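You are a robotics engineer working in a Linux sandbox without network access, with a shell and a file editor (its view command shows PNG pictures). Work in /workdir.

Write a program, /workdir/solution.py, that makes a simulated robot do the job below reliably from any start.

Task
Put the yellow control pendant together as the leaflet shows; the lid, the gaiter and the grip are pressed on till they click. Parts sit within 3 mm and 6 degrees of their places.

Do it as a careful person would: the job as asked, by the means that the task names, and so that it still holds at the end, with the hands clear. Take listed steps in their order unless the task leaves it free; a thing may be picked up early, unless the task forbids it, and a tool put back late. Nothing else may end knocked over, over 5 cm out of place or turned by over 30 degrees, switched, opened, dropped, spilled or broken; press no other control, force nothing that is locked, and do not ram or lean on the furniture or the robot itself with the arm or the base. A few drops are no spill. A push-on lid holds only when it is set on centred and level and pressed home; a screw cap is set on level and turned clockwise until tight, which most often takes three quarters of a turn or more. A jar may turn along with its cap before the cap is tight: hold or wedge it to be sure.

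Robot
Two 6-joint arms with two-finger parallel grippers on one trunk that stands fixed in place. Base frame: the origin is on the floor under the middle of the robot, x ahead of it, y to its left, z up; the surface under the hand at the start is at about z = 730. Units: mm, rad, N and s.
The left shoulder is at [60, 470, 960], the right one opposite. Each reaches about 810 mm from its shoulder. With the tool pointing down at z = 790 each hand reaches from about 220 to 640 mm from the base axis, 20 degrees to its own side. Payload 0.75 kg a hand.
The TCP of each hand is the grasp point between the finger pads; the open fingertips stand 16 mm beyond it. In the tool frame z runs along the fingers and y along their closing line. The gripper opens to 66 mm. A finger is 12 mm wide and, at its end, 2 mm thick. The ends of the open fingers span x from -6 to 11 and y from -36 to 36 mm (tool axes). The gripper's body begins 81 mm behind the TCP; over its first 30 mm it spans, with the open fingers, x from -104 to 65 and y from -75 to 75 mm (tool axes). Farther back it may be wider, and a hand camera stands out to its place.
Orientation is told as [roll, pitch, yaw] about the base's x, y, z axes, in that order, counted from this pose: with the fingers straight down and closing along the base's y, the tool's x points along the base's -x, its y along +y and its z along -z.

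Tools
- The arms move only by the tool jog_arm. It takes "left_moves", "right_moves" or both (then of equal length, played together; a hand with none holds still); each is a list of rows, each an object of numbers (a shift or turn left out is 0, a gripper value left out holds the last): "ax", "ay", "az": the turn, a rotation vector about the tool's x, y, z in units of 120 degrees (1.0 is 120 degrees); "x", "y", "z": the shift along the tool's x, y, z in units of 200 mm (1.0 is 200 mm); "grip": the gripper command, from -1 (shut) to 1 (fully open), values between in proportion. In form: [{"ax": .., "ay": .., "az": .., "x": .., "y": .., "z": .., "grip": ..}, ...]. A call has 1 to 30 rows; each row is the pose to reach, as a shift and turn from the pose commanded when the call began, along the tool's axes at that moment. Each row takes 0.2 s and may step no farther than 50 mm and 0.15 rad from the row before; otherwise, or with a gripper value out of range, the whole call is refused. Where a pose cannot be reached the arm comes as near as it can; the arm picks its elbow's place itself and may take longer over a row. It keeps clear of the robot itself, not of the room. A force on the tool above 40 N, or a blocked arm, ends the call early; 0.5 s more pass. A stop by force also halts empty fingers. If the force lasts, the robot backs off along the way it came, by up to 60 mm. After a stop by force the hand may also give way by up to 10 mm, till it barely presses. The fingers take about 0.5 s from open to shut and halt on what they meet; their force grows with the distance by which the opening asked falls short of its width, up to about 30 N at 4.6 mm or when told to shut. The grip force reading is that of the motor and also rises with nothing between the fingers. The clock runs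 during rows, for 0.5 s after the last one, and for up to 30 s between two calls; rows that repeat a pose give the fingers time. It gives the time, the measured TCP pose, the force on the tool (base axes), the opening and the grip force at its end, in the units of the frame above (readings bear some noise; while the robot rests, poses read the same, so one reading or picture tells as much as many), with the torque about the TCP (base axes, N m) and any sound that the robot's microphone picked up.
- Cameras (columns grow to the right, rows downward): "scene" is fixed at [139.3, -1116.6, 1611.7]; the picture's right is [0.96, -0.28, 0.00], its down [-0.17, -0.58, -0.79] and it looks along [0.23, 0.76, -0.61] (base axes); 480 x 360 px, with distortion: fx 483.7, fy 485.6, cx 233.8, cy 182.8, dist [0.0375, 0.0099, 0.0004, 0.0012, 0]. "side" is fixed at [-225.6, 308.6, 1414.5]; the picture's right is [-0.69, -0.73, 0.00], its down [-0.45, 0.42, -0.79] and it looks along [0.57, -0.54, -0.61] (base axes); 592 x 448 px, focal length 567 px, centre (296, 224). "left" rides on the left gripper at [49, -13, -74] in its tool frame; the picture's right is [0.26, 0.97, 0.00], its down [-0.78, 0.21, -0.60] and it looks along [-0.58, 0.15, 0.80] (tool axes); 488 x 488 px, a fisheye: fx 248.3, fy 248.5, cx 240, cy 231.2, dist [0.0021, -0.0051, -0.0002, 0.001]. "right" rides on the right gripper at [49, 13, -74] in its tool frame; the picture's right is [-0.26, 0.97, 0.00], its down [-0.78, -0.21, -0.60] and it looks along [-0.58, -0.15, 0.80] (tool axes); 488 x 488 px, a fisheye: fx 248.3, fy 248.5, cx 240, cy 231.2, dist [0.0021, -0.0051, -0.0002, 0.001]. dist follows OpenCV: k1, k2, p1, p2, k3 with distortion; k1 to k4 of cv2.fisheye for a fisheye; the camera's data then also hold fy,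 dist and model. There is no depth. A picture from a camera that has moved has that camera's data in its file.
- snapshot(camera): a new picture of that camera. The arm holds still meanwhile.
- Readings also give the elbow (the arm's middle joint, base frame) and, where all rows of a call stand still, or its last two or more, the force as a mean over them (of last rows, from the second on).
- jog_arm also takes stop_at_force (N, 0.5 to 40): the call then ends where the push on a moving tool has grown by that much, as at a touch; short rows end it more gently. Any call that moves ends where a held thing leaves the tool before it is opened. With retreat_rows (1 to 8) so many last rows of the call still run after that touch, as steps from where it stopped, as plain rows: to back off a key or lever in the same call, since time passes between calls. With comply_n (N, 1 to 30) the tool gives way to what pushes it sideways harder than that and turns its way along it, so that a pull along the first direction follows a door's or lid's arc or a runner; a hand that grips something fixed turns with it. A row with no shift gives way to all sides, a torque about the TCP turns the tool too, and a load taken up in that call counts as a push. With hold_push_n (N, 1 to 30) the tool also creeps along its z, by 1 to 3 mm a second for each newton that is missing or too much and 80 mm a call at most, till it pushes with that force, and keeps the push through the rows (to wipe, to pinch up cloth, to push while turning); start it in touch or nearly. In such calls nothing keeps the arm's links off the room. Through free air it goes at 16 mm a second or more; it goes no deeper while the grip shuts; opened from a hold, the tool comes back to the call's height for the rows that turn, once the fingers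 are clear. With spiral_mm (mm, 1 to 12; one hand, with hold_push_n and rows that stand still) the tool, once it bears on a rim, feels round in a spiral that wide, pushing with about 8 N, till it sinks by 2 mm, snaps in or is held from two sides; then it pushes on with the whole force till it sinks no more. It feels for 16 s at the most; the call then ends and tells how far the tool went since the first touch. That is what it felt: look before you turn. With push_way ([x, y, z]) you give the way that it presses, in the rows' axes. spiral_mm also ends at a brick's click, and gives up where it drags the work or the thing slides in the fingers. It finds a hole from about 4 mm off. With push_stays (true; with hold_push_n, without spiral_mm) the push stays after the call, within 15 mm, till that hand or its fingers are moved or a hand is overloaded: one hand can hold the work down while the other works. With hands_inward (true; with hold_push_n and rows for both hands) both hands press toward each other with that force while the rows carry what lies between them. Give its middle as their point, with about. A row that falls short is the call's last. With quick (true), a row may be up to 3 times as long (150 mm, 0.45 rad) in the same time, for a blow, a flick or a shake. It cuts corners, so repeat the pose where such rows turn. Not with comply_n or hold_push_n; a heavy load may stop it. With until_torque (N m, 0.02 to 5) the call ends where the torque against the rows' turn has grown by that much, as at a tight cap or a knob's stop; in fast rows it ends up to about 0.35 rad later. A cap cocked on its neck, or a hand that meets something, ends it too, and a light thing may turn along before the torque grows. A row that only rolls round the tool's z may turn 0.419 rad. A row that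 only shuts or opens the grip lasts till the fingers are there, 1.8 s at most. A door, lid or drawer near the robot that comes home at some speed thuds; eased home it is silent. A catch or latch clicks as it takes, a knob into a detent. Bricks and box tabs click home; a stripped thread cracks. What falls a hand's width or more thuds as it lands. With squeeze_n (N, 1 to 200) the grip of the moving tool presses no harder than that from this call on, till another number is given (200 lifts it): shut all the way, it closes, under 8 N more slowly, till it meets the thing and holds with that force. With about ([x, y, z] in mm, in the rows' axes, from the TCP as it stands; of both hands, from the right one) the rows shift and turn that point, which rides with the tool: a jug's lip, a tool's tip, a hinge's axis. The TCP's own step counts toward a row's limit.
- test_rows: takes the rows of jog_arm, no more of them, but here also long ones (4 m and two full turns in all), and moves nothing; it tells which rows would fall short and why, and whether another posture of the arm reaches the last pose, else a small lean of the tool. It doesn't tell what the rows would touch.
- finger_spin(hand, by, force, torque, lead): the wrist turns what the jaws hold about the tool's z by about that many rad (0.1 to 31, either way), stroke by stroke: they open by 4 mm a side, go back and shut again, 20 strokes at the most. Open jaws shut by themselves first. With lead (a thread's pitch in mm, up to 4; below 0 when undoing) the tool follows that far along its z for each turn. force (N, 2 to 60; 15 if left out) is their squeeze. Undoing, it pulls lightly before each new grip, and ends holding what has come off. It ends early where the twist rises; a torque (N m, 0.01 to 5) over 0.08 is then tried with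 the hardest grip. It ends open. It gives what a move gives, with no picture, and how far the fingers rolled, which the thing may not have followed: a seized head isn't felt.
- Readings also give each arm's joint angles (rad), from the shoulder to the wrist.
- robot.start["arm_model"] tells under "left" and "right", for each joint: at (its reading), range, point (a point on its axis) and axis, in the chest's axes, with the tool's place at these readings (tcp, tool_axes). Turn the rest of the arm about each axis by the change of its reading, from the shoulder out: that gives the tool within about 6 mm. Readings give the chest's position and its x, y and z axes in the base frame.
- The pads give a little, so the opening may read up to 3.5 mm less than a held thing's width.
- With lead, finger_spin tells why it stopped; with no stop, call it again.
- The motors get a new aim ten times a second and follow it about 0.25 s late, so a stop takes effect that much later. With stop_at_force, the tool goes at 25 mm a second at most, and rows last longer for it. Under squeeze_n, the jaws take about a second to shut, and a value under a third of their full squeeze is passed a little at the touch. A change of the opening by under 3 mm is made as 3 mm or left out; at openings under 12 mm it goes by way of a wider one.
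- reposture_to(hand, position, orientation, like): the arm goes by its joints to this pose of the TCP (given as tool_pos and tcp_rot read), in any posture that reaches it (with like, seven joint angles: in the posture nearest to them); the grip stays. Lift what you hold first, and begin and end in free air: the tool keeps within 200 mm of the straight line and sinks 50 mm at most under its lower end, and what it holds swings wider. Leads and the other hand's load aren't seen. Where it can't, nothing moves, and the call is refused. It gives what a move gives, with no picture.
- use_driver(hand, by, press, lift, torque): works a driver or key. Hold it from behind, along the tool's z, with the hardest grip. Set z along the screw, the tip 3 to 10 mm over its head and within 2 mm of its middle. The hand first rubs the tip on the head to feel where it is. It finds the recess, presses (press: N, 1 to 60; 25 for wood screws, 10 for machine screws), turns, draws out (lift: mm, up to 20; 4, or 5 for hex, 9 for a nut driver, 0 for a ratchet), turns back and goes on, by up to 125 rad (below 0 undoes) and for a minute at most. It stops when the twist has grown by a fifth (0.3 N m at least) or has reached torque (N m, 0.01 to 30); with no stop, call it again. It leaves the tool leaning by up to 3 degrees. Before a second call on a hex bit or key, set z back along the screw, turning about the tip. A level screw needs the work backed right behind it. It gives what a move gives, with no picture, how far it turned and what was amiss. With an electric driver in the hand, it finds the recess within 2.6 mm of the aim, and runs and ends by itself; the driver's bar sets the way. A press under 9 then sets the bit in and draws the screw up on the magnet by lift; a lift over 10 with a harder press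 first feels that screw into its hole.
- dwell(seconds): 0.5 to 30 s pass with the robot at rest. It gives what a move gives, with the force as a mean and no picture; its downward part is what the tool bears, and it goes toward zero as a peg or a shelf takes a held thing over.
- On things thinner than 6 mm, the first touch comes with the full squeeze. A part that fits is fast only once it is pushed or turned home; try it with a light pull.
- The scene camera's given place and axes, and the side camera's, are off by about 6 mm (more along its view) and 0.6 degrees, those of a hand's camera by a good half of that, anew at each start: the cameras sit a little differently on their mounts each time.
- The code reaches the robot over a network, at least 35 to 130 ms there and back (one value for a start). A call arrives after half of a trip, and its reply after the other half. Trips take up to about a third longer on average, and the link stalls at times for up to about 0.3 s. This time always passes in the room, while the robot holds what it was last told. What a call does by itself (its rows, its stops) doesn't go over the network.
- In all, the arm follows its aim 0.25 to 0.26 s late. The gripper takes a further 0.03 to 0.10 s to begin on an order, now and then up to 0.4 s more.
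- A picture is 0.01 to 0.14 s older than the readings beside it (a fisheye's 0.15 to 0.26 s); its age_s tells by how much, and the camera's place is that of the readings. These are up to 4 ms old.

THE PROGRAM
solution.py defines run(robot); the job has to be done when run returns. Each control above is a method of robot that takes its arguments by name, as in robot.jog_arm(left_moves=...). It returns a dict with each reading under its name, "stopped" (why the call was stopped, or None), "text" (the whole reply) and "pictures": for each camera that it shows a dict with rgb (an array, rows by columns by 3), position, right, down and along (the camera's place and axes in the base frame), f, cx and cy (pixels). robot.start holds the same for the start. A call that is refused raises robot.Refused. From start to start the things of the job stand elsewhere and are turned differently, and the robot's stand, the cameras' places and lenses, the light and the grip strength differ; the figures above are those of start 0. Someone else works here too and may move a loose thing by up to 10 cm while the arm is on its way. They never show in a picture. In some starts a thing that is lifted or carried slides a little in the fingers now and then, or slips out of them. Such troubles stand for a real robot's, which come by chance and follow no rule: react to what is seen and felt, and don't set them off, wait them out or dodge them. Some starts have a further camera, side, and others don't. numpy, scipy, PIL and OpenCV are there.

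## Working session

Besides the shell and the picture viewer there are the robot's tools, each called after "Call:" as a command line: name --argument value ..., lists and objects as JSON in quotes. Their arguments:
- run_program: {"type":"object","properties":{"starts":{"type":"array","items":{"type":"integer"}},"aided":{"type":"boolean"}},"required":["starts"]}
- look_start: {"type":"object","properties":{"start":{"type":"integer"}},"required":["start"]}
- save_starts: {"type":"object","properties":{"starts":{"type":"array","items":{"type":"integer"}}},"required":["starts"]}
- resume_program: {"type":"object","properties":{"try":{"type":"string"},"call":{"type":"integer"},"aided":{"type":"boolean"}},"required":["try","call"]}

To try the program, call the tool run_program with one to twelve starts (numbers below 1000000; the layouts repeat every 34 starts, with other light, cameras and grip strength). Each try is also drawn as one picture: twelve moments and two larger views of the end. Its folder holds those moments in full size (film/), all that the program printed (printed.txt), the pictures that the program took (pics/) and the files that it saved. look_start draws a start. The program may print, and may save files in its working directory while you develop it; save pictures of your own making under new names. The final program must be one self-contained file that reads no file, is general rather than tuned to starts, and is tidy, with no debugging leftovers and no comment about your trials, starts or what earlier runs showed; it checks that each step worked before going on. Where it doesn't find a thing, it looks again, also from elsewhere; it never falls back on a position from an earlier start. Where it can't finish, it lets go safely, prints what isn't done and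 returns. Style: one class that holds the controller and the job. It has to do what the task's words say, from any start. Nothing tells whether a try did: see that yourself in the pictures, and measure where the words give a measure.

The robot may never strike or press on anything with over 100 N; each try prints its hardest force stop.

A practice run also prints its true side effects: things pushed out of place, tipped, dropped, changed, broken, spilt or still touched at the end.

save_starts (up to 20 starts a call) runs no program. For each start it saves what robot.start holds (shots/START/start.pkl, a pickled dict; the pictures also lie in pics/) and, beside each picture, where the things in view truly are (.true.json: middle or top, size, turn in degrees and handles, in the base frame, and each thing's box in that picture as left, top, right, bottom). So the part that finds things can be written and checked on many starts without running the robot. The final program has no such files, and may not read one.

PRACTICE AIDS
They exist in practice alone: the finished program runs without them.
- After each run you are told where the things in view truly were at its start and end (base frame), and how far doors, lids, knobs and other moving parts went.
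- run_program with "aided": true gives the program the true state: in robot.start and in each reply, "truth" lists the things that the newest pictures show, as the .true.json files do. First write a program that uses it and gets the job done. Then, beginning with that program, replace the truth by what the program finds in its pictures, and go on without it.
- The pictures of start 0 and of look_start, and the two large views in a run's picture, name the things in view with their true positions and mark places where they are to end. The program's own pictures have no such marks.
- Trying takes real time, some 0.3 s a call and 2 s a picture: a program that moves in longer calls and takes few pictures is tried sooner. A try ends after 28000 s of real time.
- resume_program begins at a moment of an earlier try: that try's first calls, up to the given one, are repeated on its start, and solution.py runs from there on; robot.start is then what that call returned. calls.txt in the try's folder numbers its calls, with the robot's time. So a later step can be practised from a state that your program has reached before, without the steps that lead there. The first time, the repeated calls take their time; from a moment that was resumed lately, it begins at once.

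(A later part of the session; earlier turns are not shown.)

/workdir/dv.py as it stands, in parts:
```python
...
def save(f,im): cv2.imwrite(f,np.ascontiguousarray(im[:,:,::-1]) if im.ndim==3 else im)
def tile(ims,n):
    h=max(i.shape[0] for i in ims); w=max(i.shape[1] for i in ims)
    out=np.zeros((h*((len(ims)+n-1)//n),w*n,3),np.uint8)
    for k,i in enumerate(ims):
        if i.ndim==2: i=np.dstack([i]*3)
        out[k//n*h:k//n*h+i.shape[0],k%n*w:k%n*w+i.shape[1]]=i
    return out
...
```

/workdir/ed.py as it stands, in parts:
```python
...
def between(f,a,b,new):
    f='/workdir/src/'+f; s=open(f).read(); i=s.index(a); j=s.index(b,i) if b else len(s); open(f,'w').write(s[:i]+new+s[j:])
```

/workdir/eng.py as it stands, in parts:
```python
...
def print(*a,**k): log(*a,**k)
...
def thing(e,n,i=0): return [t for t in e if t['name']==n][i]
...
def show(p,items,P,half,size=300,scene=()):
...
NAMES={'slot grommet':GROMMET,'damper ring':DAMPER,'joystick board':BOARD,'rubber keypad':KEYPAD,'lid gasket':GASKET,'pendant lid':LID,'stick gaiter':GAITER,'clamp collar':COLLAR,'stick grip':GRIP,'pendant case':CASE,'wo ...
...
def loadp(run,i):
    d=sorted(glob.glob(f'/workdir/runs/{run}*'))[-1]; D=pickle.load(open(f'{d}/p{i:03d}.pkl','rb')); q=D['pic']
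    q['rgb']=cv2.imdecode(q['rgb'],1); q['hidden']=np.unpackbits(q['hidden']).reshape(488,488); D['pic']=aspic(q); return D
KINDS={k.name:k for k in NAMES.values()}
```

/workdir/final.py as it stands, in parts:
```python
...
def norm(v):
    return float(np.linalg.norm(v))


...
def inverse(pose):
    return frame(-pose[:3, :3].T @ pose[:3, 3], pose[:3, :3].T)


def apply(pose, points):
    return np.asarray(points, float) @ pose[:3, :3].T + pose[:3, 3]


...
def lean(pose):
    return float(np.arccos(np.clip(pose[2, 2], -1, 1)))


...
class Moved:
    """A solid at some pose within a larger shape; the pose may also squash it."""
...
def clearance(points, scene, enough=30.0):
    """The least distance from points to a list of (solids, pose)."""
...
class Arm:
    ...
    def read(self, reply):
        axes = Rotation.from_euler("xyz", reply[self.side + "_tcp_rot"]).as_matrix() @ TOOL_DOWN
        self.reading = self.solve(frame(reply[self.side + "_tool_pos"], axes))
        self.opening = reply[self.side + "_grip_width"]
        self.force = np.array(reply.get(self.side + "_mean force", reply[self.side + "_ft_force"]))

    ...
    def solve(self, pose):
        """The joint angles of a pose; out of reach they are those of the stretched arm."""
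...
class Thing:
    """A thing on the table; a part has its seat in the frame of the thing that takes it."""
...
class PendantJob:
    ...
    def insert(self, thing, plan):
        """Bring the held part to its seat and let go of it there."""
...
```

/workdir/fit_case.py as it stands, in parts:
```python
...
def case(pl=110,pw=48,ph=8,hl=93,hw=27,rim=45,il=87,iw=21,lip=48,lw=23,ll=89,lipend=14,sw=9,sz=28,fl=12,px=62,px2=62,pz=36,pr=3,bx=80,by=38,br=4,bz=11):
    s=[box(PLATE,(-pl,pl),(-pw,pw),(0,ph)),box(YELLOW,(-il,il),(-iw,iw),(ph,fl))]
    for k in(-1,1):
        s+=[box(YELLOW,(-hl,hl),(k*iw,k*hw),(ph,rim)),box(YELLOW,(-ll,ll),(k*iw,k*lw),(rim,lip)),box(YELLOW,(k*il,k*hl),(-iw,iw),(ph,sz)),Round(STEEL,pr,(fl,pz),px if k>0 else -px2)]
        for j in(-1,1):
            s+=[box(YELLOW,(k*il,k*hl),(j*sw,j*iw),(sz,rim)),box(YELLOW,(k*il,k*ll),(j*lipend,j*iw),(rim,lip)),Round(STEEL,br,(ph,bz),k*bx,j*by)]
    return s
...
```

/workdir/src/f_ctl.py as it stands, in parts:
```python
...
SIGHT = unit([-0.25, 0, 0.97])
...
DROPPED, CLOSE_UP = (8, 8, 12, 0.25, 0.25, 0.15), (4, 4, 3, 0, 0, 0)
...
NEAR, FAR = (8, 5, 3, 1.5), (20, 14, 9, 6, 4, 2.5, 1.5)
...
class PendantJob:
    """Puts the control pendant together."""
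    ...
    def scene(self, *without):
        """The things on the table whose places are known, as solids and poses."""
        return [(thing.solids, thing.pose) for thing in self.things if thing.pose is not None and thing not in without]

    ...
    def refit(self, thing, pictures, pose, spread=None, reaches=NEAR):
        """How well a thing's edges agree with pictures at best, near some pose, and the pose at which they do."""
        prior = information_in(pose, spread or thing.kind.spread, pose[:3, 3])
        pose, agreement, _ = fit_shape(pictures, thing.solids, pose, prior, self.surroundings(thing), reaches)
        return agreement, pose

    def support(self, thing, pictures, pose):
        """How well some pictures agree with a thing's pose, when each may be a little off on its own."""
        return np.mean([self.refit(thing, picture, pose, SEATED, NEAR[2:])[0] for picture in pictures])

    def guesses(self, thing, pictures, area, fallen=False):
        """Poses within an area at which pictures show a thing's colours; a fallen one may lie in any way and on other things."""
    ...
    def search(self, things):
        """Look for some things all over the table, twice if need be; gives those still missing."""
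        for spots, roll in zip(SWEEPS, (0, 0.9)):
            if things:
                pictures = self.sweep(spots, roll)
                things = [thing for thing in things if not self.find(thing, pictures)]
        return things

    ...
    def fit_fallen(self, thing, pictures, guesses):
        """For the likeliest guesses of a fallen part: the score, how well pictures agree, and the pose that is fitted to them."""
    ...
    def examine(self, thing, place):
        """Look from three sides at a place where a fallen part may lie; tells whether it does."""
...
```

```bash
cd /workdir && cat > t55.py <<'EOF'
import sys
from eng import *
PendantJob.note=lambda *a:None
def mkjob(D):
    J=PendantJob.__new__(PendantJob); J.things=[]
    for n,p in D['things']:
        t=Thing(KINDS[n]); t.pose=p; J.things.append(t)
        if n=='case': J.case=t
        if t.kind is LEAFLET: J.leaflet=t
    C=J.case.pose
    J.case.solids=list(CASE.solids)+[Moved(so,inverse(C)@g) for n,g in D['placed'] for so in KINDS[n].solids]
    J.arms=[]; return J
if __name__=='__main__':
    run=sys.argv[1]; ids=list(map(int,sys.argv[3:])); Ds=[loadp(run,i) for i in ids]; J=mkjob(Ds[0]); pics=[D['pic'] for D in Ds]
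    th=[t for t in J.things if t.kind.name==sys.argv[2]][0]; t=[u for u in Ds[0]['truth'] if NAMES[u['name']] is th.kind][0]
    place=np.array(t['centre'],float)
    g=list(J.guesses(th,pics,place[:2]+[[-60],[60]],True)); fits=sorted(J.fit_fallen(th,pics,g),key=lambda f:-f[1])
    for f in fits[:4]: print(round(f[0],2),round(f[1],2),f[2][:3,3].round(1),np.degrees(lean(f[2])).round())
    T=fits[0][2]; ims=[]
    for p in pics:
        a,T2=J.refit(th,p,T,SEATED,NEAR[2:]); a3,T3=J.refit(th,p,T,DROPPED,NEAR); print(a,a3,gap(T,T3).round(2))
        ims.append(show(p,[(th.solids,T2)],apply(T2,[0,0,13]),40,420,J.scene(th)))
    dv.save('v/a.png',dv.tile(ims,3))
EOF
python t55.py 056_start327 keypad 70 71 72
```

```text
0.54 0.35 [374.  -25.1 745.5] 106.0
0.52 0.34 [374.  -25.1 745.5] 106.0
0.62 0.29 [375.3 -35.1 729.6] 0.0
0.52 0.23 [370.7 -29.8 744.8] 102.0
0.3147521902349114 0.31629452893519383 [ 0.54  2.85  0.24  0.   -0.02 -0.08]
0.5517177022565235 0.5479840039697284 [-0.25  1.53 -0.65 -0.   -0.01 -0.02]
0.47249388070029585 0.4539740852355855 [-0.34  0.92  0.4  -0.02  0.   -0.  ]
```

View /workdir/v/a.png

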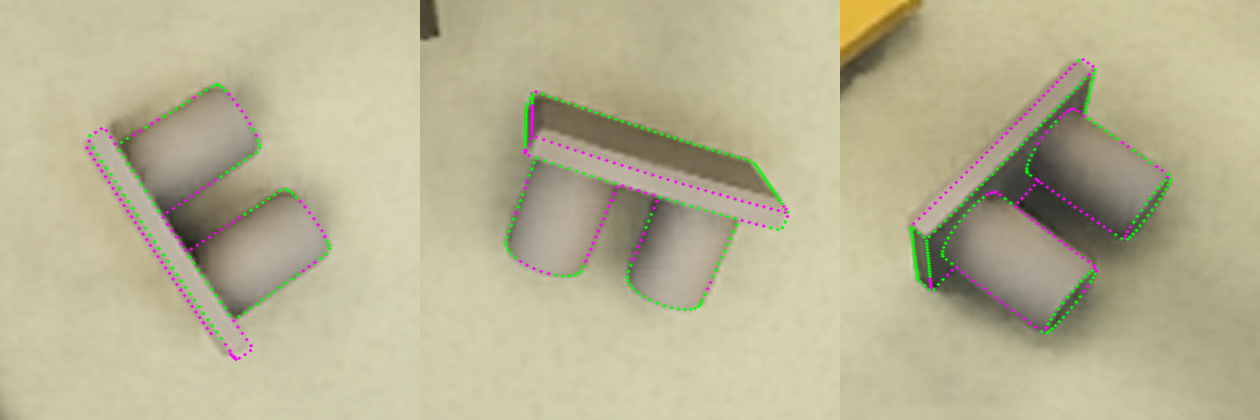

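```bash
cd /workdir && python - <<'EOF'
import re,glob,collections,numpy as np
d=collections.defaultdict(lambda:([],[]))
for f in sorted(glob.glob('runs/0[345]*/log.txt')):
    if f[5:8]<'037': continue
    for m in re.finditer(r'examine ([a-z ]+) (\S+) err \[(.*?)\] yaw (\S+) tilt (\d+)/(\d+)',open(f).read()):
        e=np.linalg.norm([float(x) for x in m[3].split()]); ok=e<12
        d[m[1]][0 if ok else 1].append('%.2f%s'%(float(m[2]),'*' if ok and min(abs(int(m[5])-int(m[6])),abs(180-int(m[5])-int(m[6])))>20 else ''))
for k,(a,b) in d.items(): print(k,'TRUE',' '.join(sorted(a)[:16]),'(%d)'%len(a),'\n    FALSE',' '.join(sorted(b)[-10:]),'(%d)'%len(b))
EOF
grep -n "sure=" src/e_shapes.py | sed -e 's/.*sure=/sure=/' | cut -c1-12 | tr '\n' ' '; grep -n "^ON_TABLE" src/*.py
```

```text
slot grommet TRUE 0.34 0.45 0.45* 0.46 0.49 0.51 0.53 0.53 0.53 0.54 0.54 0.54 0.55 0.55 0.56 0.57 (68) 
    FALSE 0.71 0.72 0.91 0.93 0.93 (5)
damper ring TRUE 0.43 0.48 0.51 0.52 0.53 0.54 0.56 0.57 0.57 0.61 0.64 0.64 0.64 0.65 0.65 0.66 (63) 
    FALSE 0.89 0.89 0.90 0.92 0.93 0.93 0.93 0.94 0.94 0.94 (13)
keypad TRUE 0.31 0.31 0.32 0.33 0.34 0.34 0.35 0.36* 0.38 0.38 0.39 0.40 0.43 0.46 0.48 0.48 (36) 
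    FALSE 0.15 0.16 0.16 0.21 0.25 0.29 0.35 0.35 0.36 0.62 (17)
grip TRUE 0.63 0.75 0.83 0.93 0.94 0.94 0.95 0.95 0.95 0.95 0.95 0.96 0.96 0.96 0.96 0.96 (21) 
    FALSE -0.04 -0.07 -0.07 -0.08 -0.08 0.85 0.96 (7)
gasket TRUE 0.72 0.75 0.77 0.77 0.77 0.79 0.79 0.80 0.80 0.83 0.83 0.83 0.85 0.86 0.87 0.87 (31) 
    FALSE  (0)
collar TRUE 0.69 0.70 0.72 0.73 0.74 0.80 0.94 0.94 0.94 0.94 0.95 0.95 0.95 0.96 (14) 
    FALSE  (0)
lid TRUE 0.47 0.53 0.68 0.69 0.69 0.70 0.70 0.72 0.72 0.72 0.73 0.75 0.75 0.76 0.76 0.76 (36) 
    FALSE 0.28 0.30 0.31 0.31 0.32 0.32 0.35 0.39 0.41 0.42 (37)
joystick board TRUE 0.44 0.58 0.60 0.67 0.67 0.67 0.71 0.71 0.74 0.74 0.75 0.75 0.76 0.78 0.78 0.78 (25) 
    FALSE 0.30 0.39 (2)
gaiter TRUE 0.72 0.81 0.83 0.84 0.84 0.84 0.85 0.85 0.85 0.95 0.95 0.95 0.96 0.96 0.96 0.96 (18) 
    FALSE  (0)
sure=0.45, f sure=0.25, r sure=0.25, p sure=0.4, re sure=0.5, fa sure=0.35) sure=0.55, sure=0.22) src/e_shapes.py:75:ON_TABLE = (4, 4, 0.6, 0.004, 0.004, 0.12)
```

```bash
cd /workdir && python - <<'EOF'
from ed import *
between('f_ctl.py','    def fit_fallen(self, thing, pictures, guesses):','    def examine(','''    def fit_fallen(self, thing, pictures, guesses):
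        """For the likeliest guesses of a fallen part: the score, how well pictures agree, and the pose that is fitted to them.

        A pose in which the part lies squarely on the table is trusted more than others.
        """
        points = thing.kind.points
        for score, source, guess in sorted(guesses, key=lambda guess: -guess[0])[:20]:
            guessed = apply(guess, points)[:, 2]
            grounded = int(guessed.min() < TABLE_HEIGHT + 10)
            for spread, reaches, handicap in [(ON_TABLE, NEAR, 0)] * grounded + [(DROPPED, FAR, 0.02)]:
                pose = self.refit(thing, pictures or source, guess, spread, reaches)[1]
                placed = apply(pose, points)
                if handicap and not (grounded and np.abs(placed[:, 2] - guessed).max() < 3.5):
                    handicap = 0.1
                if min(clearance(placed, self.scene(thing)), placed[:, 2].min() - TABLE_HEIGHT) > -4:
                    yield score, self.support(thing, pictures or [source], pose) - handicap, pose

''')
EOF
cat > t56.py <<'EOF'
from t55 import *
for run in sys.argv[2:]:
  for f in sorted(glob.glob(f'runs/{run}*/log.txt')):
    L=open(f).read().splitlines(); r=f.split('/')[1]
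    for i,l in enumerate(L):
        m=re.search(r'examine ([a-z ]+) (\S+) (err.*)',l)
        if not m or m[1] not in sys.argv[1]: continue
        ids=[]; pl=[]
        for x in L[i-1::-1]:
            k=re.search(r'pic (\d+) call',x)
            if k: ids.insert(0,int(k[1]))
            if re.search('suspect|TROUBLE|examine|SEAT',x) or len(ids)==3: break
        Ds=[loadp(r,j) for j in ids]; J=mkjob(Ds[0]); pics=[D['pic'] for D in Ds]
        th=[t for t in J.things if t.kind.name==m[1] and t.pose is None][0]
        A=sum(np.eye(3)-np.outer(v,v) for v in [D['tool'][:3,:3]@SIGHT for D in Ds]); b=sum((np.eye(3)-np.outer(D['tool'][:3,:3]@SIGHT,D['tool'][:3,:3]@SIGHT))@D['pic'].pose[:3,3] for D in Ds)
        place=np.linalg.solve(A,b)
        g=list(J.guesses(th,pics,place[:2]+[[-60],[60]],True)); fits=sorted(J.fit_fallen(th,pics,g),key=lambda f:-f[1])
        if not fits: continue
        ts=[u for u in Ds[-1]['truth'] if NAMES[u['name']] is th.kind]; c=apply(fits[0][2],[0,0,th.kind.height/2]); t=min(ts,key=lambda t:norm(c-t['centre']))
        print(r,ids[0],m[1],'old',m[2],'new %.2f score %.2f err %.0f tilt %.0f/%.0f'%(fits[0][1],fits[0][0],norm(c-t['centre']),np.degrees(lean(fits[0][2])),t['tilt']),flush=True)
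EOF
(timeout 550 python t56.py keypad 056 > o0.txt 2>&1 & timeout 550 python t56.py keypad 037 049 053 055 > o1.txt 2>&1; wait; cat o0.txt o1.txt)
```

```text
056_start327 62 keypad old 0.382 new 0.46 score 0.47 err 4 tilt 105/103
056_start327 70 keypad old 0.344 new 0.43 score 0.54 err 5 tilt 106/103
056_start327 73 keypad old 0.121 new 0.12 score 0.48 err 347 tilt 0/103
056_start327 82 keypad old 0.362 new 0.36 score 0.63 err 3 tilt 136/103
056_start327 85 keypad old 0.356 new 0.25 score 0.41 err 159 tilt 0/103
056_start327 96 keypad old 0.34 new 0.38 score 0.57 err 5 tilt 107/103
056_start327 99 keypad old 0.0934 new 0.09 score 0.40 err 340 tilt 17/103
056_start327 103 keypad old 0.158 new 0.16 score 0.50 err 346 tilt 0/103
056_start327 106 keypad old 0.328 new 0.41 score 0.52 err 5 tilt 106/103
056_start327 115 keypad old 0.308 new 0.39 score 0.54 err 5 tilt 106/103
056_start327 118 keypad old 0.347 new 0.46 score 0.53 err 152 tilt 83/103
056_start327 129 keypad old 0.316 new 0.32 score 0.55 err 6 tilt 114/103
056_start327 132 keypad old 0.149 new 0.15 score 0.45 err 345 tilt 0/103
037_start124 39 keypad old 0.351 new 0.33 score 0.53 err 106 tilt 103/0
037_start124 41 keypad old 0.114 new 0.19 score 0.34 err 258 tilt 0/0
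037_start124 49 keypad old 0.295 new 0.37 score 0.53 err 107 tilt 103/0
037_start124 51 keypad old 0.0859 new 0.22 score 0.42 err 364 tilt 0/0
037_start124 62 keypad old 0.163 new 0.19 score 0.41 err 362 tilt 0/0
037_start124 65 keypad old 0.212 new 0.20 score 0.41 err 423 tilt 86/0
037_start125 43 keypad old 0.638 new 0.67 score 0.65 err 6 tilt 30/30
037_start126 58 keypad old 0.619 new 0.65 score 0.55 err 30 tilt 0/0
037_start127 56 keypad old 0.395 new 0.28 score 0.48 err 93 tilt 116/103
037_start127 63 keypad old 0.726 new 0.77 score 0.61 err 1 tilt 0/0
049_start238 78 keypad old 0.653 new 0.26 score 0.51 err 16 tilt 4/0
049_start239 77 keypad old 0.25 new 0.26 score 0.49 err 65 tilt 10/6
049_start239 81 keypad old 0.101 new 0.10 score 0.45 err 430 tilt 103/6
049_start239 84 keypad old 0.0542 new 0.06 score 0.39 err 418 tilt 103/6
049_start239 93 keypad old 0.0256 new 0.19 score 0.48 err 445 tilt 11/6
049_start239 96 keypad old 0.573 new 0.57 score 0.56 err 3 tilt 4/6
049_start241 75 keypad old 0.476 new 0.48 score 0.52 err 2 tilt 0/0
049_start242 96 keypad old 0.483 new 0.31 score 0.66 err 15 tilt 11/10
049_start245 79 keypad old 0.477 new 0.38 score 0.51 err 4 tilt 6/6
049_start246 81 keypad old 0.639 new 0.38 score 0.52 err 1 tilt 8/0
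049_start247 73 keypad old 0.485 new 0.28 score 0.53 err 80 tilt 0/11
053_start278 70 keypad old 0.629 new 0.63 score 0.60 err 2 tilt 0/0
053_start299 103 keypad old 0.679 new 0.68 score 0.57 err 3 tilt 0/0
055_start311 97 keypad old 0.744 new 0.74 score 0.55 err 6 tilt 0/0
055_start313 125 keypad old 0.751 new 0.75 score 0.56 err 7 tilt 0/0
055_start314 97 keypad old 0.705 new 0.70 score 0.52 err 0 tilt 0/0
055_start315 95 keypad old 0.773 new 0.77 score 0.54 err 6 tilt 0/0
055_start316 98 keypad old 0.733 new 0.73 score 0.60 err 4 tilt 0/0
055_start359 102 keypad old 0.662 new 0.74 score 0.55 err 1 tilt 2/0
```

```bash
cd /workdir && ls && wc -l src/*.py
```

```text
__pycache__
base.py
big.py
build.py
cal_006_start9.pkl
case_fit.pkl
cmpload.py
det0.pkl
det1.pkl
dev_solution.py
droptest.py
droptest2.py
dv.py
e1.py
e2.py
ed.py
eng.py
final.py
fit_case.py
fit_finger.py
fitparts.py
fv.py
hv.py
kp_views.pkl
kv.py
lg.sh
loadstat.py
mos.py
mount9.pkl
o0.txt
o1.txt
old_linkage.py
pics
probe_lid.py
pv.py
rs.sh
runs
shots
slides.py
slips.py
solution.py
src
src_b038
src_b039
src_b042
src_b047
src_b050
src_b054
src_b056
src_ctx3
src_ctx4
src_ctx5
src_ctx6
src_ctx8
src_ctx9
start0
survey_poses.pkl
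sv.py
sv2.py
t1.py
t10.py
t11.py
t12.py
t13.py
t14.py
t15.py
t16.py
t17.py
t18.py
t19.py
t2.py
t20.py
t21.py
t22.py
t23.py
t24.py
t25.py
t26.py
t27.py
t28.py
t29.py
t3.py
t30.py
t31.py
t32.py
t33.py
t34.py
t35.py
t36.py
t37.py
t38.py
t39.py
t4.py
t40.py
t41.py
t42.py
t43.py
t44.py
t45.py
t46.py
t47.py
t48.py
t49.py
t5.py
t50.py
t51.py
t52.py
t53.py
t54.py
t55.py
t56.py
t5b.py
t6.py
t7.py
t8.py
t9.py
tab.py
tab.txt
truth_all.pkl
v
zoff.pkl
   312 src/a_geom.py
    31 src/b_pal.py
   263 src/c_vision.py
   111 src/d_arm.py
   308 src/e_shapes.py
   528 src/f_ctl.py
   145 src/g_plan.py
   379 src/h_job.py
  2077 total
```

```bash
cd /workdir && python build.py && wc final.py && sed -n 1,420p final.py
```

```text
unused arg outer_edges eye
2052 lines; >130: 20 >140: []
  2052  13313 107949 final.py
"""Puts the yellow control pendant together with two soft arms and their hand cameras.

The arms first learn their own errors from views of the case. Each part is then found by its colours and its edges, picked up,
seen again in the fingers, eased into its seat by feel, pressed home if it is one that clicks, and checked in a picture.
"""
import re
from dataclasses import dataclass
from functools import cached_property, lru_cache
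from itertools import islice, product

import cv2
import numpy as np
from scipy import ndimage
from scipy.optimize import least_squares
from scipy.spatial import ConvexHull, Delaunay
from scipy.spatial.transform import Rotation

# ---------------------------------------------------------------- geometry

UP = np.array([0.0, 0.0, 1.0])
TOOL_DOWN = np.diag([-1.0, 1.0, -1.0])


def unit(v):
    v = np.asarray(v, float)
    return v / (np.linalg.norm(v, axis=-1, keepdims=True) + 1e-12)


def norm(v):
    return float(np.linalg.norm(v))


def turn(vector):
    """Rotation matrix of a rotation vector."""
    return cv2.Rodrigues(np.asarray(vector, float).reshape(3))[0]


def turn_vector(matrix):
    """Rotation vector of a rotation matrix."""
    spin = np.array([matrix[2, 1] - matrix[1, 2], matrix[0, 2] - matrix[2, 0], matrix[1, 0] - matrix[0, 1]]) / 2
    cosine = (np.trace(matrix[:3, :3]) - 1) / 2
    if cosine < -0.9:
        return Rotation.from_matrix(matrix[:3, :3]).as_rotvec()
    return spin * np.arctan2(norm(spin) + 1e-12, cosine) / (norm(spin) + 1e-12)


def about_y(angle):
    c, s = np.cos(angle), np.sin(angle)
    return np.array([[c, 0, s], [0, 1, 0], [-s, 0, c]])


def about_z(angle):
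    c, s = np.cos(angle), np.sin(angle)
    return np.array([[c, -s, 0], [s, c, 0], [0, 0, 1]])


def frame(place=(0, 0, 0), axes=None, yaw=None):
    """A pose as a 4 x 4 matrix."""
    pose = np.eye(4)
    pose[:3, 3] = place
    if axes is not None:
        pose[:3, :3] = axes
    if yaw is not None:
        pose[:3, :3] = turn(UP * yaw) @ pose[:3, :3]
    return pose


def inverse(pose):
    return frame(-pose[:3, :3].T @ pose[:3, 3], pose[:3, :3].T)


def apply(pose, points):
    return np.asarray(points, float) @ pose[:3, :3].T + pose[:3, 3]


def step(change):
    """The pose of a shift and a turn, given as six numbers."""
    return frame(change[:3], turn(change[3:]))


def gap(start, end):
    """The shift and turn from one pose to another, in the first one's axes."""
    between = inverse(start) @ end
    return np.r_[between[:3, 3], turn_vector(between)]


def stages(start, end, shift, angle):
    """Poses on the straight way from one to another, no farther apart than a shift and an angle."""
    change = gap(start, end)
    count = int(max(norm(change[:3]) / shift, norm(change[3:]) / angle)) + 1
    return [start @ step(change * k / count) for k in range(1, count + 1)]


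def shifted(pose, by):
    return frame(by) @ pose


def heading(pose):
    return float(np.arctan2(pose[1, 0], pose[0, 0]))


def bearing(start, end):
    return float(np.arctan2(end[1] - start[1], end[0] - start[0]))


def lean(pose):
    return float(np.arccos(np.clip(pose[2, 2], -1, 1)))


def differ(first, second, shift, angle):
    """Whether two poses are farther apart than a shift or an angle."""
    change = gap(first, second)
    return norm(change[:3]) > shift or norm(change[3:]) > angle


def best_of(pairs):
    """The pair whose first value is the highest."""
    return max(pairs, key=lambda pair: pair[0], default=(0.0, None))


def surety(information, least_spread):
    """The matrix that scales a fit's errors to unit size; it is never surer than the least spread."""
    return np.linalg.inv(np.linalg.cholesky(np.linalg.inv(information) + np.diag(np.square(least_spread))))


def information_in(pose, spread, pivot):
    """The information matrix of a pose that may shift and turn so much about a point and along the axes of its parent."""
    rates = np.kron(np.eye(2), pose[:3, :3])
    rates[:3, 3:] = np.cross(pose[:3, :3].T, pivot - pose[:3, 3]).T
    return rates.T @ np.diag(np.asarray(spread, float) ** -2) @ rates


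def grid(low, high, pitch):
    return np.stack(np.meshgrid(np.arange(low[0], high[0], pitch), np.arange(low[1], high[1], pitch)), -1)


def lifted(spots, height):
    return np.concatenate([spots, np.full(spots.shape[:-1] + (1,), height)], -1)


# ---------------------------------------------------------------- shapes


def tube_span(origin, rays, x, y, radius, slope=0.0):
    """Where rays enter and leave an upright cone whose radius is radius + slope * z."""
    ox, oy, r = origin[0] - x, origin[1] - y, radius + slope * origin[2]
    a = rays[:, 0] ** 2 + rays[:, 1] ** 2 - (slope * rays[:, 2]) ** 2
    a = np.where(np.abs(a) < 1e-9, 1e-9, a)
    b = ox * rays[:, 0] + oy * rays[:, 1] - r * slope * rays[:, 2]
    square = b * b - a * (ox * ox + oy * oy - r * r)
    root = np.sqrt(np.maximum(square, 0))
    first, second = (-b - root) / a, (-b + root) / a
    widening = slope * rays[:, 2] > 0
    enter = np.where(a > 0, first, np.where(widening, first, -1e9))
    leave = np.where(a > 0, second, np.where(widening, 1e9, second))
    return np.where((square < 0) & (a > 0), 1e9, enter), leave


def circle(x, y, z, radius, spacing):
    angle = np.linspace(0, 2 * np.pi, max(8, int(2 * np.pi * radius / spacing)), endpoint=False)
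    c, s = np.cos(angle), np.sin(angle)
    return np.c_[x + radius * c, y + radius * s, z + 0 * c], np.c_[-s, c, 0 * c]


def line(start, end, spacing):
    count = max(1, int(round(norm(end - start) / spacing)))
    share = (np.arange(count) + 0.5) / count
    return start + share[:, None] * (end - start), np.tile(unit(end - start), (count, 1))


class Solid:
    """A convex body of one colour with upright round holes through it."""

    def __init__(self, colour, corners, holes):
        self.colour, self.corners, self.holes = colour, np.asarray(corners, float), holes
        self.low, self.high = self.corners.min(0), self.corners.max(0)
        self.middle = (self.low + self.high) / 2
        self.radius = norm(self.high - self.middle)

    def hit(self, origin, rays):
        """Distance and surface normal where each ray meets the body."""
        enter, leave, normal = self.span(origin, rays)
        for x, y, radius in self.holes:
            first, last = tube_span(origin, rays, x, y, radius)
            through = (first <= enter) & (enter < last)
            enter = np.where(through, last, enter)
            wall = origin + rays[through] * last[through, None]
            normal[through] = unit(np.c_[x - wall[:, 0], y - wall[:, 1], 0 * wall[:, 0]])
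        return np.where((enter < leave) & (enter > 0), enter, np.inf), normal

    def distance(self, points):
        """About how far points are outside the body."""
        inside_holes = [radius - np.hypot(points[:, 0] - x, points[:, 1] - y) for x, y, radius in self.holes]
        return np.max([self.outer_distance(points), *inside_holes], 0)

    def edges(self, eye, spacing):
        """Pairs of points and tangents along all edges and outlines."""
        rims = [circle(x, y, z, r, spacing) for x, y, r in self.holes for z in (self.low[2], self.high[2])]
        return rims + self.outer_edges(eye, spacing)


class Hull(Solid):
    """The convex hull of some corners."""

    def __init__(self, colour, corners, holes=()):
        super().__init__(colour, corners, holes)
        hull = ConvexHull(self.corners)
        self.planes = np.unique(hull.equations.round(6), axis=0)
        self.sides = {tuple(sorted(np.delete(face, k)))
                      for i, face in enumerate(hull.simplices) for k, j in enumerate(hull.neighbors[i])
                      if hull.equations[i, :3] @ hull.equations[j, :3] < 0.9999}

    def span(self, origin, rays):
        rate = rays @ self.planes[:, :3].T
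        rate[rate == 0] = 1e-12
        reach = -(self.planes[:, :3] @ origin + self.planes[:, 3]) / rate
        entries = np.where(rate < 0, reach, -np.inf)
        return entries.max(1), np.where(rate > 0, reach, np.inf).min(1), self.planes[entries.argmax(1), :3]

    def outer_distance(self, points):
        return (points @ self.planes[:, :3].T + self.planes[:, 3]).max(1)

    def outer_edges(self, eye, spacing):
        return [line(self.corners[i], self.corners[j], spacing) for i, j in self.sides]


def box(colour, xs, ys, zs, holes=()):
    return Hull(colour, [(x, y, z) for x in xs for y in ys for z in zs], holes)


class Round(Solid):
    """An upright cylinder or cone, with a bore if one is given."""

    def __init__(self, colour, radii, zs, x=0.0, y=0.0, bore=0.0):
        self.x, self.y, self.zs, self.radii = x, y, zs, np.broadcast_to(radii, 2)
        rings = [circle(x, y, z, r, r / 2.6)[0] for z, r in zip(zs, self.radii)]
        super().__init__(colour, np.vstack(rings), [(x, y, bore)] if bore else [])
        self.slope = (self.radii[1] - self.radii[0]) / (zs[1] - zs[0])

    def span(self, origin, rays):
        side, leave = tube_span(origin, rays, self.x, self.y, self.radii[0] - self.slope * self.zs[0], self.slope)
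        ends = (np.array(self.zs)[:, None] - origin[2]) / (rays[:, 2] + 1e-12)
        outward = unit((origin + rays * side[:, None] - [self.x, self.y, 0]) * [1, 1, 0])
        normal = np.where((side > ends.min(0))[:, None], unit(outward - self.slope * UP), -np.sign(rays[:, 2:]) * UP)
        return np.maximum(side, ends.min(0)), np.minimum(leave, ends.max(0)), normal

    def outer_distance(self, points):
        radius = self.radii[0] + self.slope * (points[:, 2].clip(*self.zs) - self.zs[0])
        beside = np.hypot(points[:, 0] - self.x, points[:, 1] - self.y) - radius
        return np.maximum(beside, np.maximum(self.zs[0] - points[:, 2], points[:, 2] - self.zs[1]))

    def outer_edges(self, eye, spacing):
        found = [circle(self.x, self.y, z, r, spacing) for z, r in zip(self.zs, self.radii)]
        away = np.hypot(eye[0] - self.x, eye[1] - self.y)
        radius = self.radii[0] + self.slope * (eye[2] - self.zs[0])
        if abs(radius) < away:
            for sign in (-1, 1):
                angle = np.arctan2(eye[1] - self.y, eye[0] - self.x) + sign * np.arccos(radius / away)
                ends = [np.array([self.x + r * np.cos(angle), self.y + r * np.sin(angle), z])
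                        for z, r in zip(self.zs, self.radii)]
                found.append(line(*ends, spacing))
        return found


class Moved:
    """A solid at some pose within a larger shape; the pose may also squash it."""

    def __init__(self, solid, pose):
        self.solid, self.pose, self.back = solid, pose, np.linalg.inv(pose)
        self.colour, self.middle, self.radius = solid.colour, apply(pose, solid.middle), solid.radius
        self.corners = apply(pose, solid.corners)
        self.low, self.high = self.corners.min(0), self.corners.max(0)

    def distance(self, points):
        return self.solid.distance(apply(self.back, points))

    def hit(self, origin, rays):
        depth, normal = self.solid.hit(apply(self.back, origin), rays @ self.back[:3, :3].T)
        return depth, unit(normal @ self.back[:3, :3])

    def edges(self, eye, spacing):
        return [(apply(self.pose, points), tangents @ self.pose[:3, :3].T)
                for points, tangents in self.solid.edges(apply(self.back, eye), spacing)]


def cast(scene, origin, rays):
    """Depth, colour number and normal of what each ray meets first in a list of (solids, pose)."""
    depth, colour, normal = np.full(len(rays), np.inf), np.zeros(len(rays), int), np.tile(UP, (len(rays), 1))
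    for solids, pose in scene:
        start, ways = apply(inverse(pose), origin), rays @ pose[:3, :3]
        for solid in solids:
            toward = solid.middle - start
            near = np.flatnonzero((ways @ toward) ** 2 > toward @ toward - solid.radius ** 2)
            if len(near):
                reach, facing = solid.hit(start, ways[near])
                closer = reach < depth[near] - 1e-3
                near = near[closer]
                depth[near], colour[near], normal[near] = reach[closer], solid.colour, facing[closer] @ pose[:3, :3].T
    return depth, colour, normal


def skin(solids, spacing):
    """Points on the edges of some solids."""
    edges = [points for solid in solids for points, _ in solid.edges(solid.middle, spacing)]
    return np.vstack(edges + [solid.corners for solid in solids if isinstance(solid, Hull)])


def clearance(points, scene, enough=30.0):
    """The least distance from points to a list of (solids, pose)."""
    least = enough
    for solids, pose in scene:
        local = apply(inverse(pose), points)
        low, high = np.min([s.low for s in solids], 0), np.max([s.high for s in solids], 0)
        local = local[np.all((local > low - least) & (local < high + least), 1)]
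        if len(local):
            least = min(least, *(solid.distance(local).min() for solid in solids))
    return least


# ---------------------------------------------------------------- colours

TABLE, PLATE, YELLOW, BLACK, RED, GREY, STEEL, GREEN, WHITE, BLUE, WOOD, GOLD, MIRROR = range(13)
# For each colour: its lightness, redness and yellowness beside the table's, how much these vary, and how sharp its edges are.
PALETTE = np.array([
    (0.00, 0.00, 0.00, 0.11, 0.03, 0.05, 1.0),
    (-0.49, 0.07, -0.01, 0.20, 0.04, 0.06, 1.0),
    (-0.35, 0.27, 0.75, 0.25, 0.09, 0.22, 1.0),
    (-1.15, 0.04, -0.09, 0.18, 0.07, 0.09, 1.0),
    (-0.65, 0.80, 0.02, 0.22, 0.22, 0.07, 1.0),
    (-0.38, 0.04, -0.07, 0.16, 0.03, 0.05, 1.0),
    (0.15, 0.02, -0.11, 0.20, 0.03, 0.05, 0.6),
    (-0.69, -0.36, 0.28, 0.18, 0.15, 0.10, 1.0),
    (0.15, 0.04, -0.05, 0.20, 0.04, 0.06, 1.0),
    (-0.60, -0.10, -0.27, 0.22, 0.08, 0.13, 1.0),
    (-0.24, 0.24, 0.28, 0.20, 0.06, 0.08, 1.0),
    (-0.45, 0.15, 0.52, 0.25, 0.12, 0.16, 0.6),
    (0.00, 0.00, 0.00, 1.00, 0.10, 0.10, 0.0)], np.float32)
TONES, TONE_SPREADS, EDGE_TRUST = PALETTE[:, :3], PALETTE[:, 3:6], PALETTE[:, 6]
TONE_WEIGHT = np.array([0.45, 1.3, 1.0])
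EDGE_NOISE = 0.9
LENS_RIM = 1.05
HAND_ROW = 425
TABLE_HEIGHT = 730.0
WORK_AREA = np.array([(170.0, -620.0), (760.0, 340.0)])
# The leaflet stands behind the work and faces the robot.
LEAFLET_AREA, LEAFLET_TURNS = np.array([(580.0, -520.0), (920.0, 200.0)]), np.radians([-130, -50])


# ---------------------------------------------------------------- pictures


def tone(rgb):
    """Lightness, redness and yellowness on a log scale."""
    log = np.log(np.asarray(rgb, np.float32) + 10)
    r, g, b = log[..., 0], log[..., 1], log[..., 2]
    return np.stack([(r + g + b) / 3, r - g, g - b], -1)


class Picture:
    """A camera's picture with its lens and its pose in the base frame."""

    def __init__(self, data):
        self.rgb = np.asarray(data["rgb"], np.float32)
        self.focal = np.array([data["f"], data.get("fy", data["f"])])
        self.centre = np.array([data["cx"], data["cy"]])
        self.fisheye = data.get("model") == "fisheye"
        self.dist = np.array(data.get("dist", np.zeros(5)), float)
        axes = np.array([data["right"], data["down"], data["along"]], float).T
        self.pose = frame(data["position"], Rotation.from_matrix(axes).as_matrix())
        self.hidden = np.zeros(self.rgb.shape[:2], np.uint8)

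    def pixels(self, points):
        """Pixels of points given in the camera's frame."""
        x, y, z = np.moveaxis(points, -1, 0)
        if self.fisheye:
            radius = np.hypot(x, y) + 1e-9
            angle = np.arctan2(radius, z)
            scale = angle * np.polyval(np.r_[self.dist[::-1], 1], angle ** 2) / radius
            return np.stack([x * scale, y * scale], -1) * self.focal + self.centre
        x, y = x / np.maximum(z, 1e-3), y / np.maximum(z, 1e-3)
        k1, k2, p1, p2, k3 = self.dist
        r2 = np.minimum(x * x + y * y, 4)
        scale = 1 + r2 * (k1 + r2 * (k2 + r2 * k3))
        bent = [x * scale + 2 * p1 * x * y + p2 * (r2 + 2 * x * x), y * scale + p1 * (r2 + 2 * y * y) + 2 * p2 * x * y]
        return np.stack(bent, -1) * self.focal + self.centre

    def project(self, points):
        return self.pixels(apply(inverse(self.pose), points))

    def rays(self, pixels):
        """Unit directions of pixels, in the base frame."""
        flat = (np.asarray(pixels, float) - self.centre) / self.focal
        if self.fisheye:
            radius = np.linalg.norm(flat, axis=-1, keepdims=True) + 1e-9
            angle = radius
            for _ in range(3):
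                angle = radius / np.polyval(np.r_[self.dist[::-1], 1], angle ** 2)
            ways = np.concatenate([flat / radius * np.sin(angle), np.cos(angle)], -1)
        else:
            ways = np.concatenate([flat, np.ones_like(flat[..., :1])], -1)
            for _ in range(3):
                ways[..., :2] += flat - (self.pixels(ways) - self.centre) / self.focal
        return unit(ways) @ self.pose[:3, :3].T

    def sample(self, pixels, image=None):
        """Interpolated values at an array of pixels."""
        image = self.rgb if image is None else image
        grid = pixels.astype(np.float32).reshape(len(pixels), -1, 2)
        values = cv2.remap(image, grid, None, cv2.INTER_LINEAR, borderMode=cv2.BORDER_REPLICATE)
        return values.reshape(pixels.shape[:-1] + image.shape[2:])

    def hide(self, solids, pose):
        """Mark the pixels that the hand covers."""
        eye = apply(inverse(pose), self.pose[:3, 3])
        for solid in solids:
            ways = unit(solid.corners - eye)
            ahead = unit(ways.mean(0))
            flat = ways / (ways @ ahead)[:, None] @ np.linalg.svd(ahead[None])[2][1:].T
            rim = solid.corners[ConvexHull(flat).vertices]
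            rim = np.linspace(rim, np.roll(rim, -1, 0), 10, axis=1).reshape(-1, 3)
```

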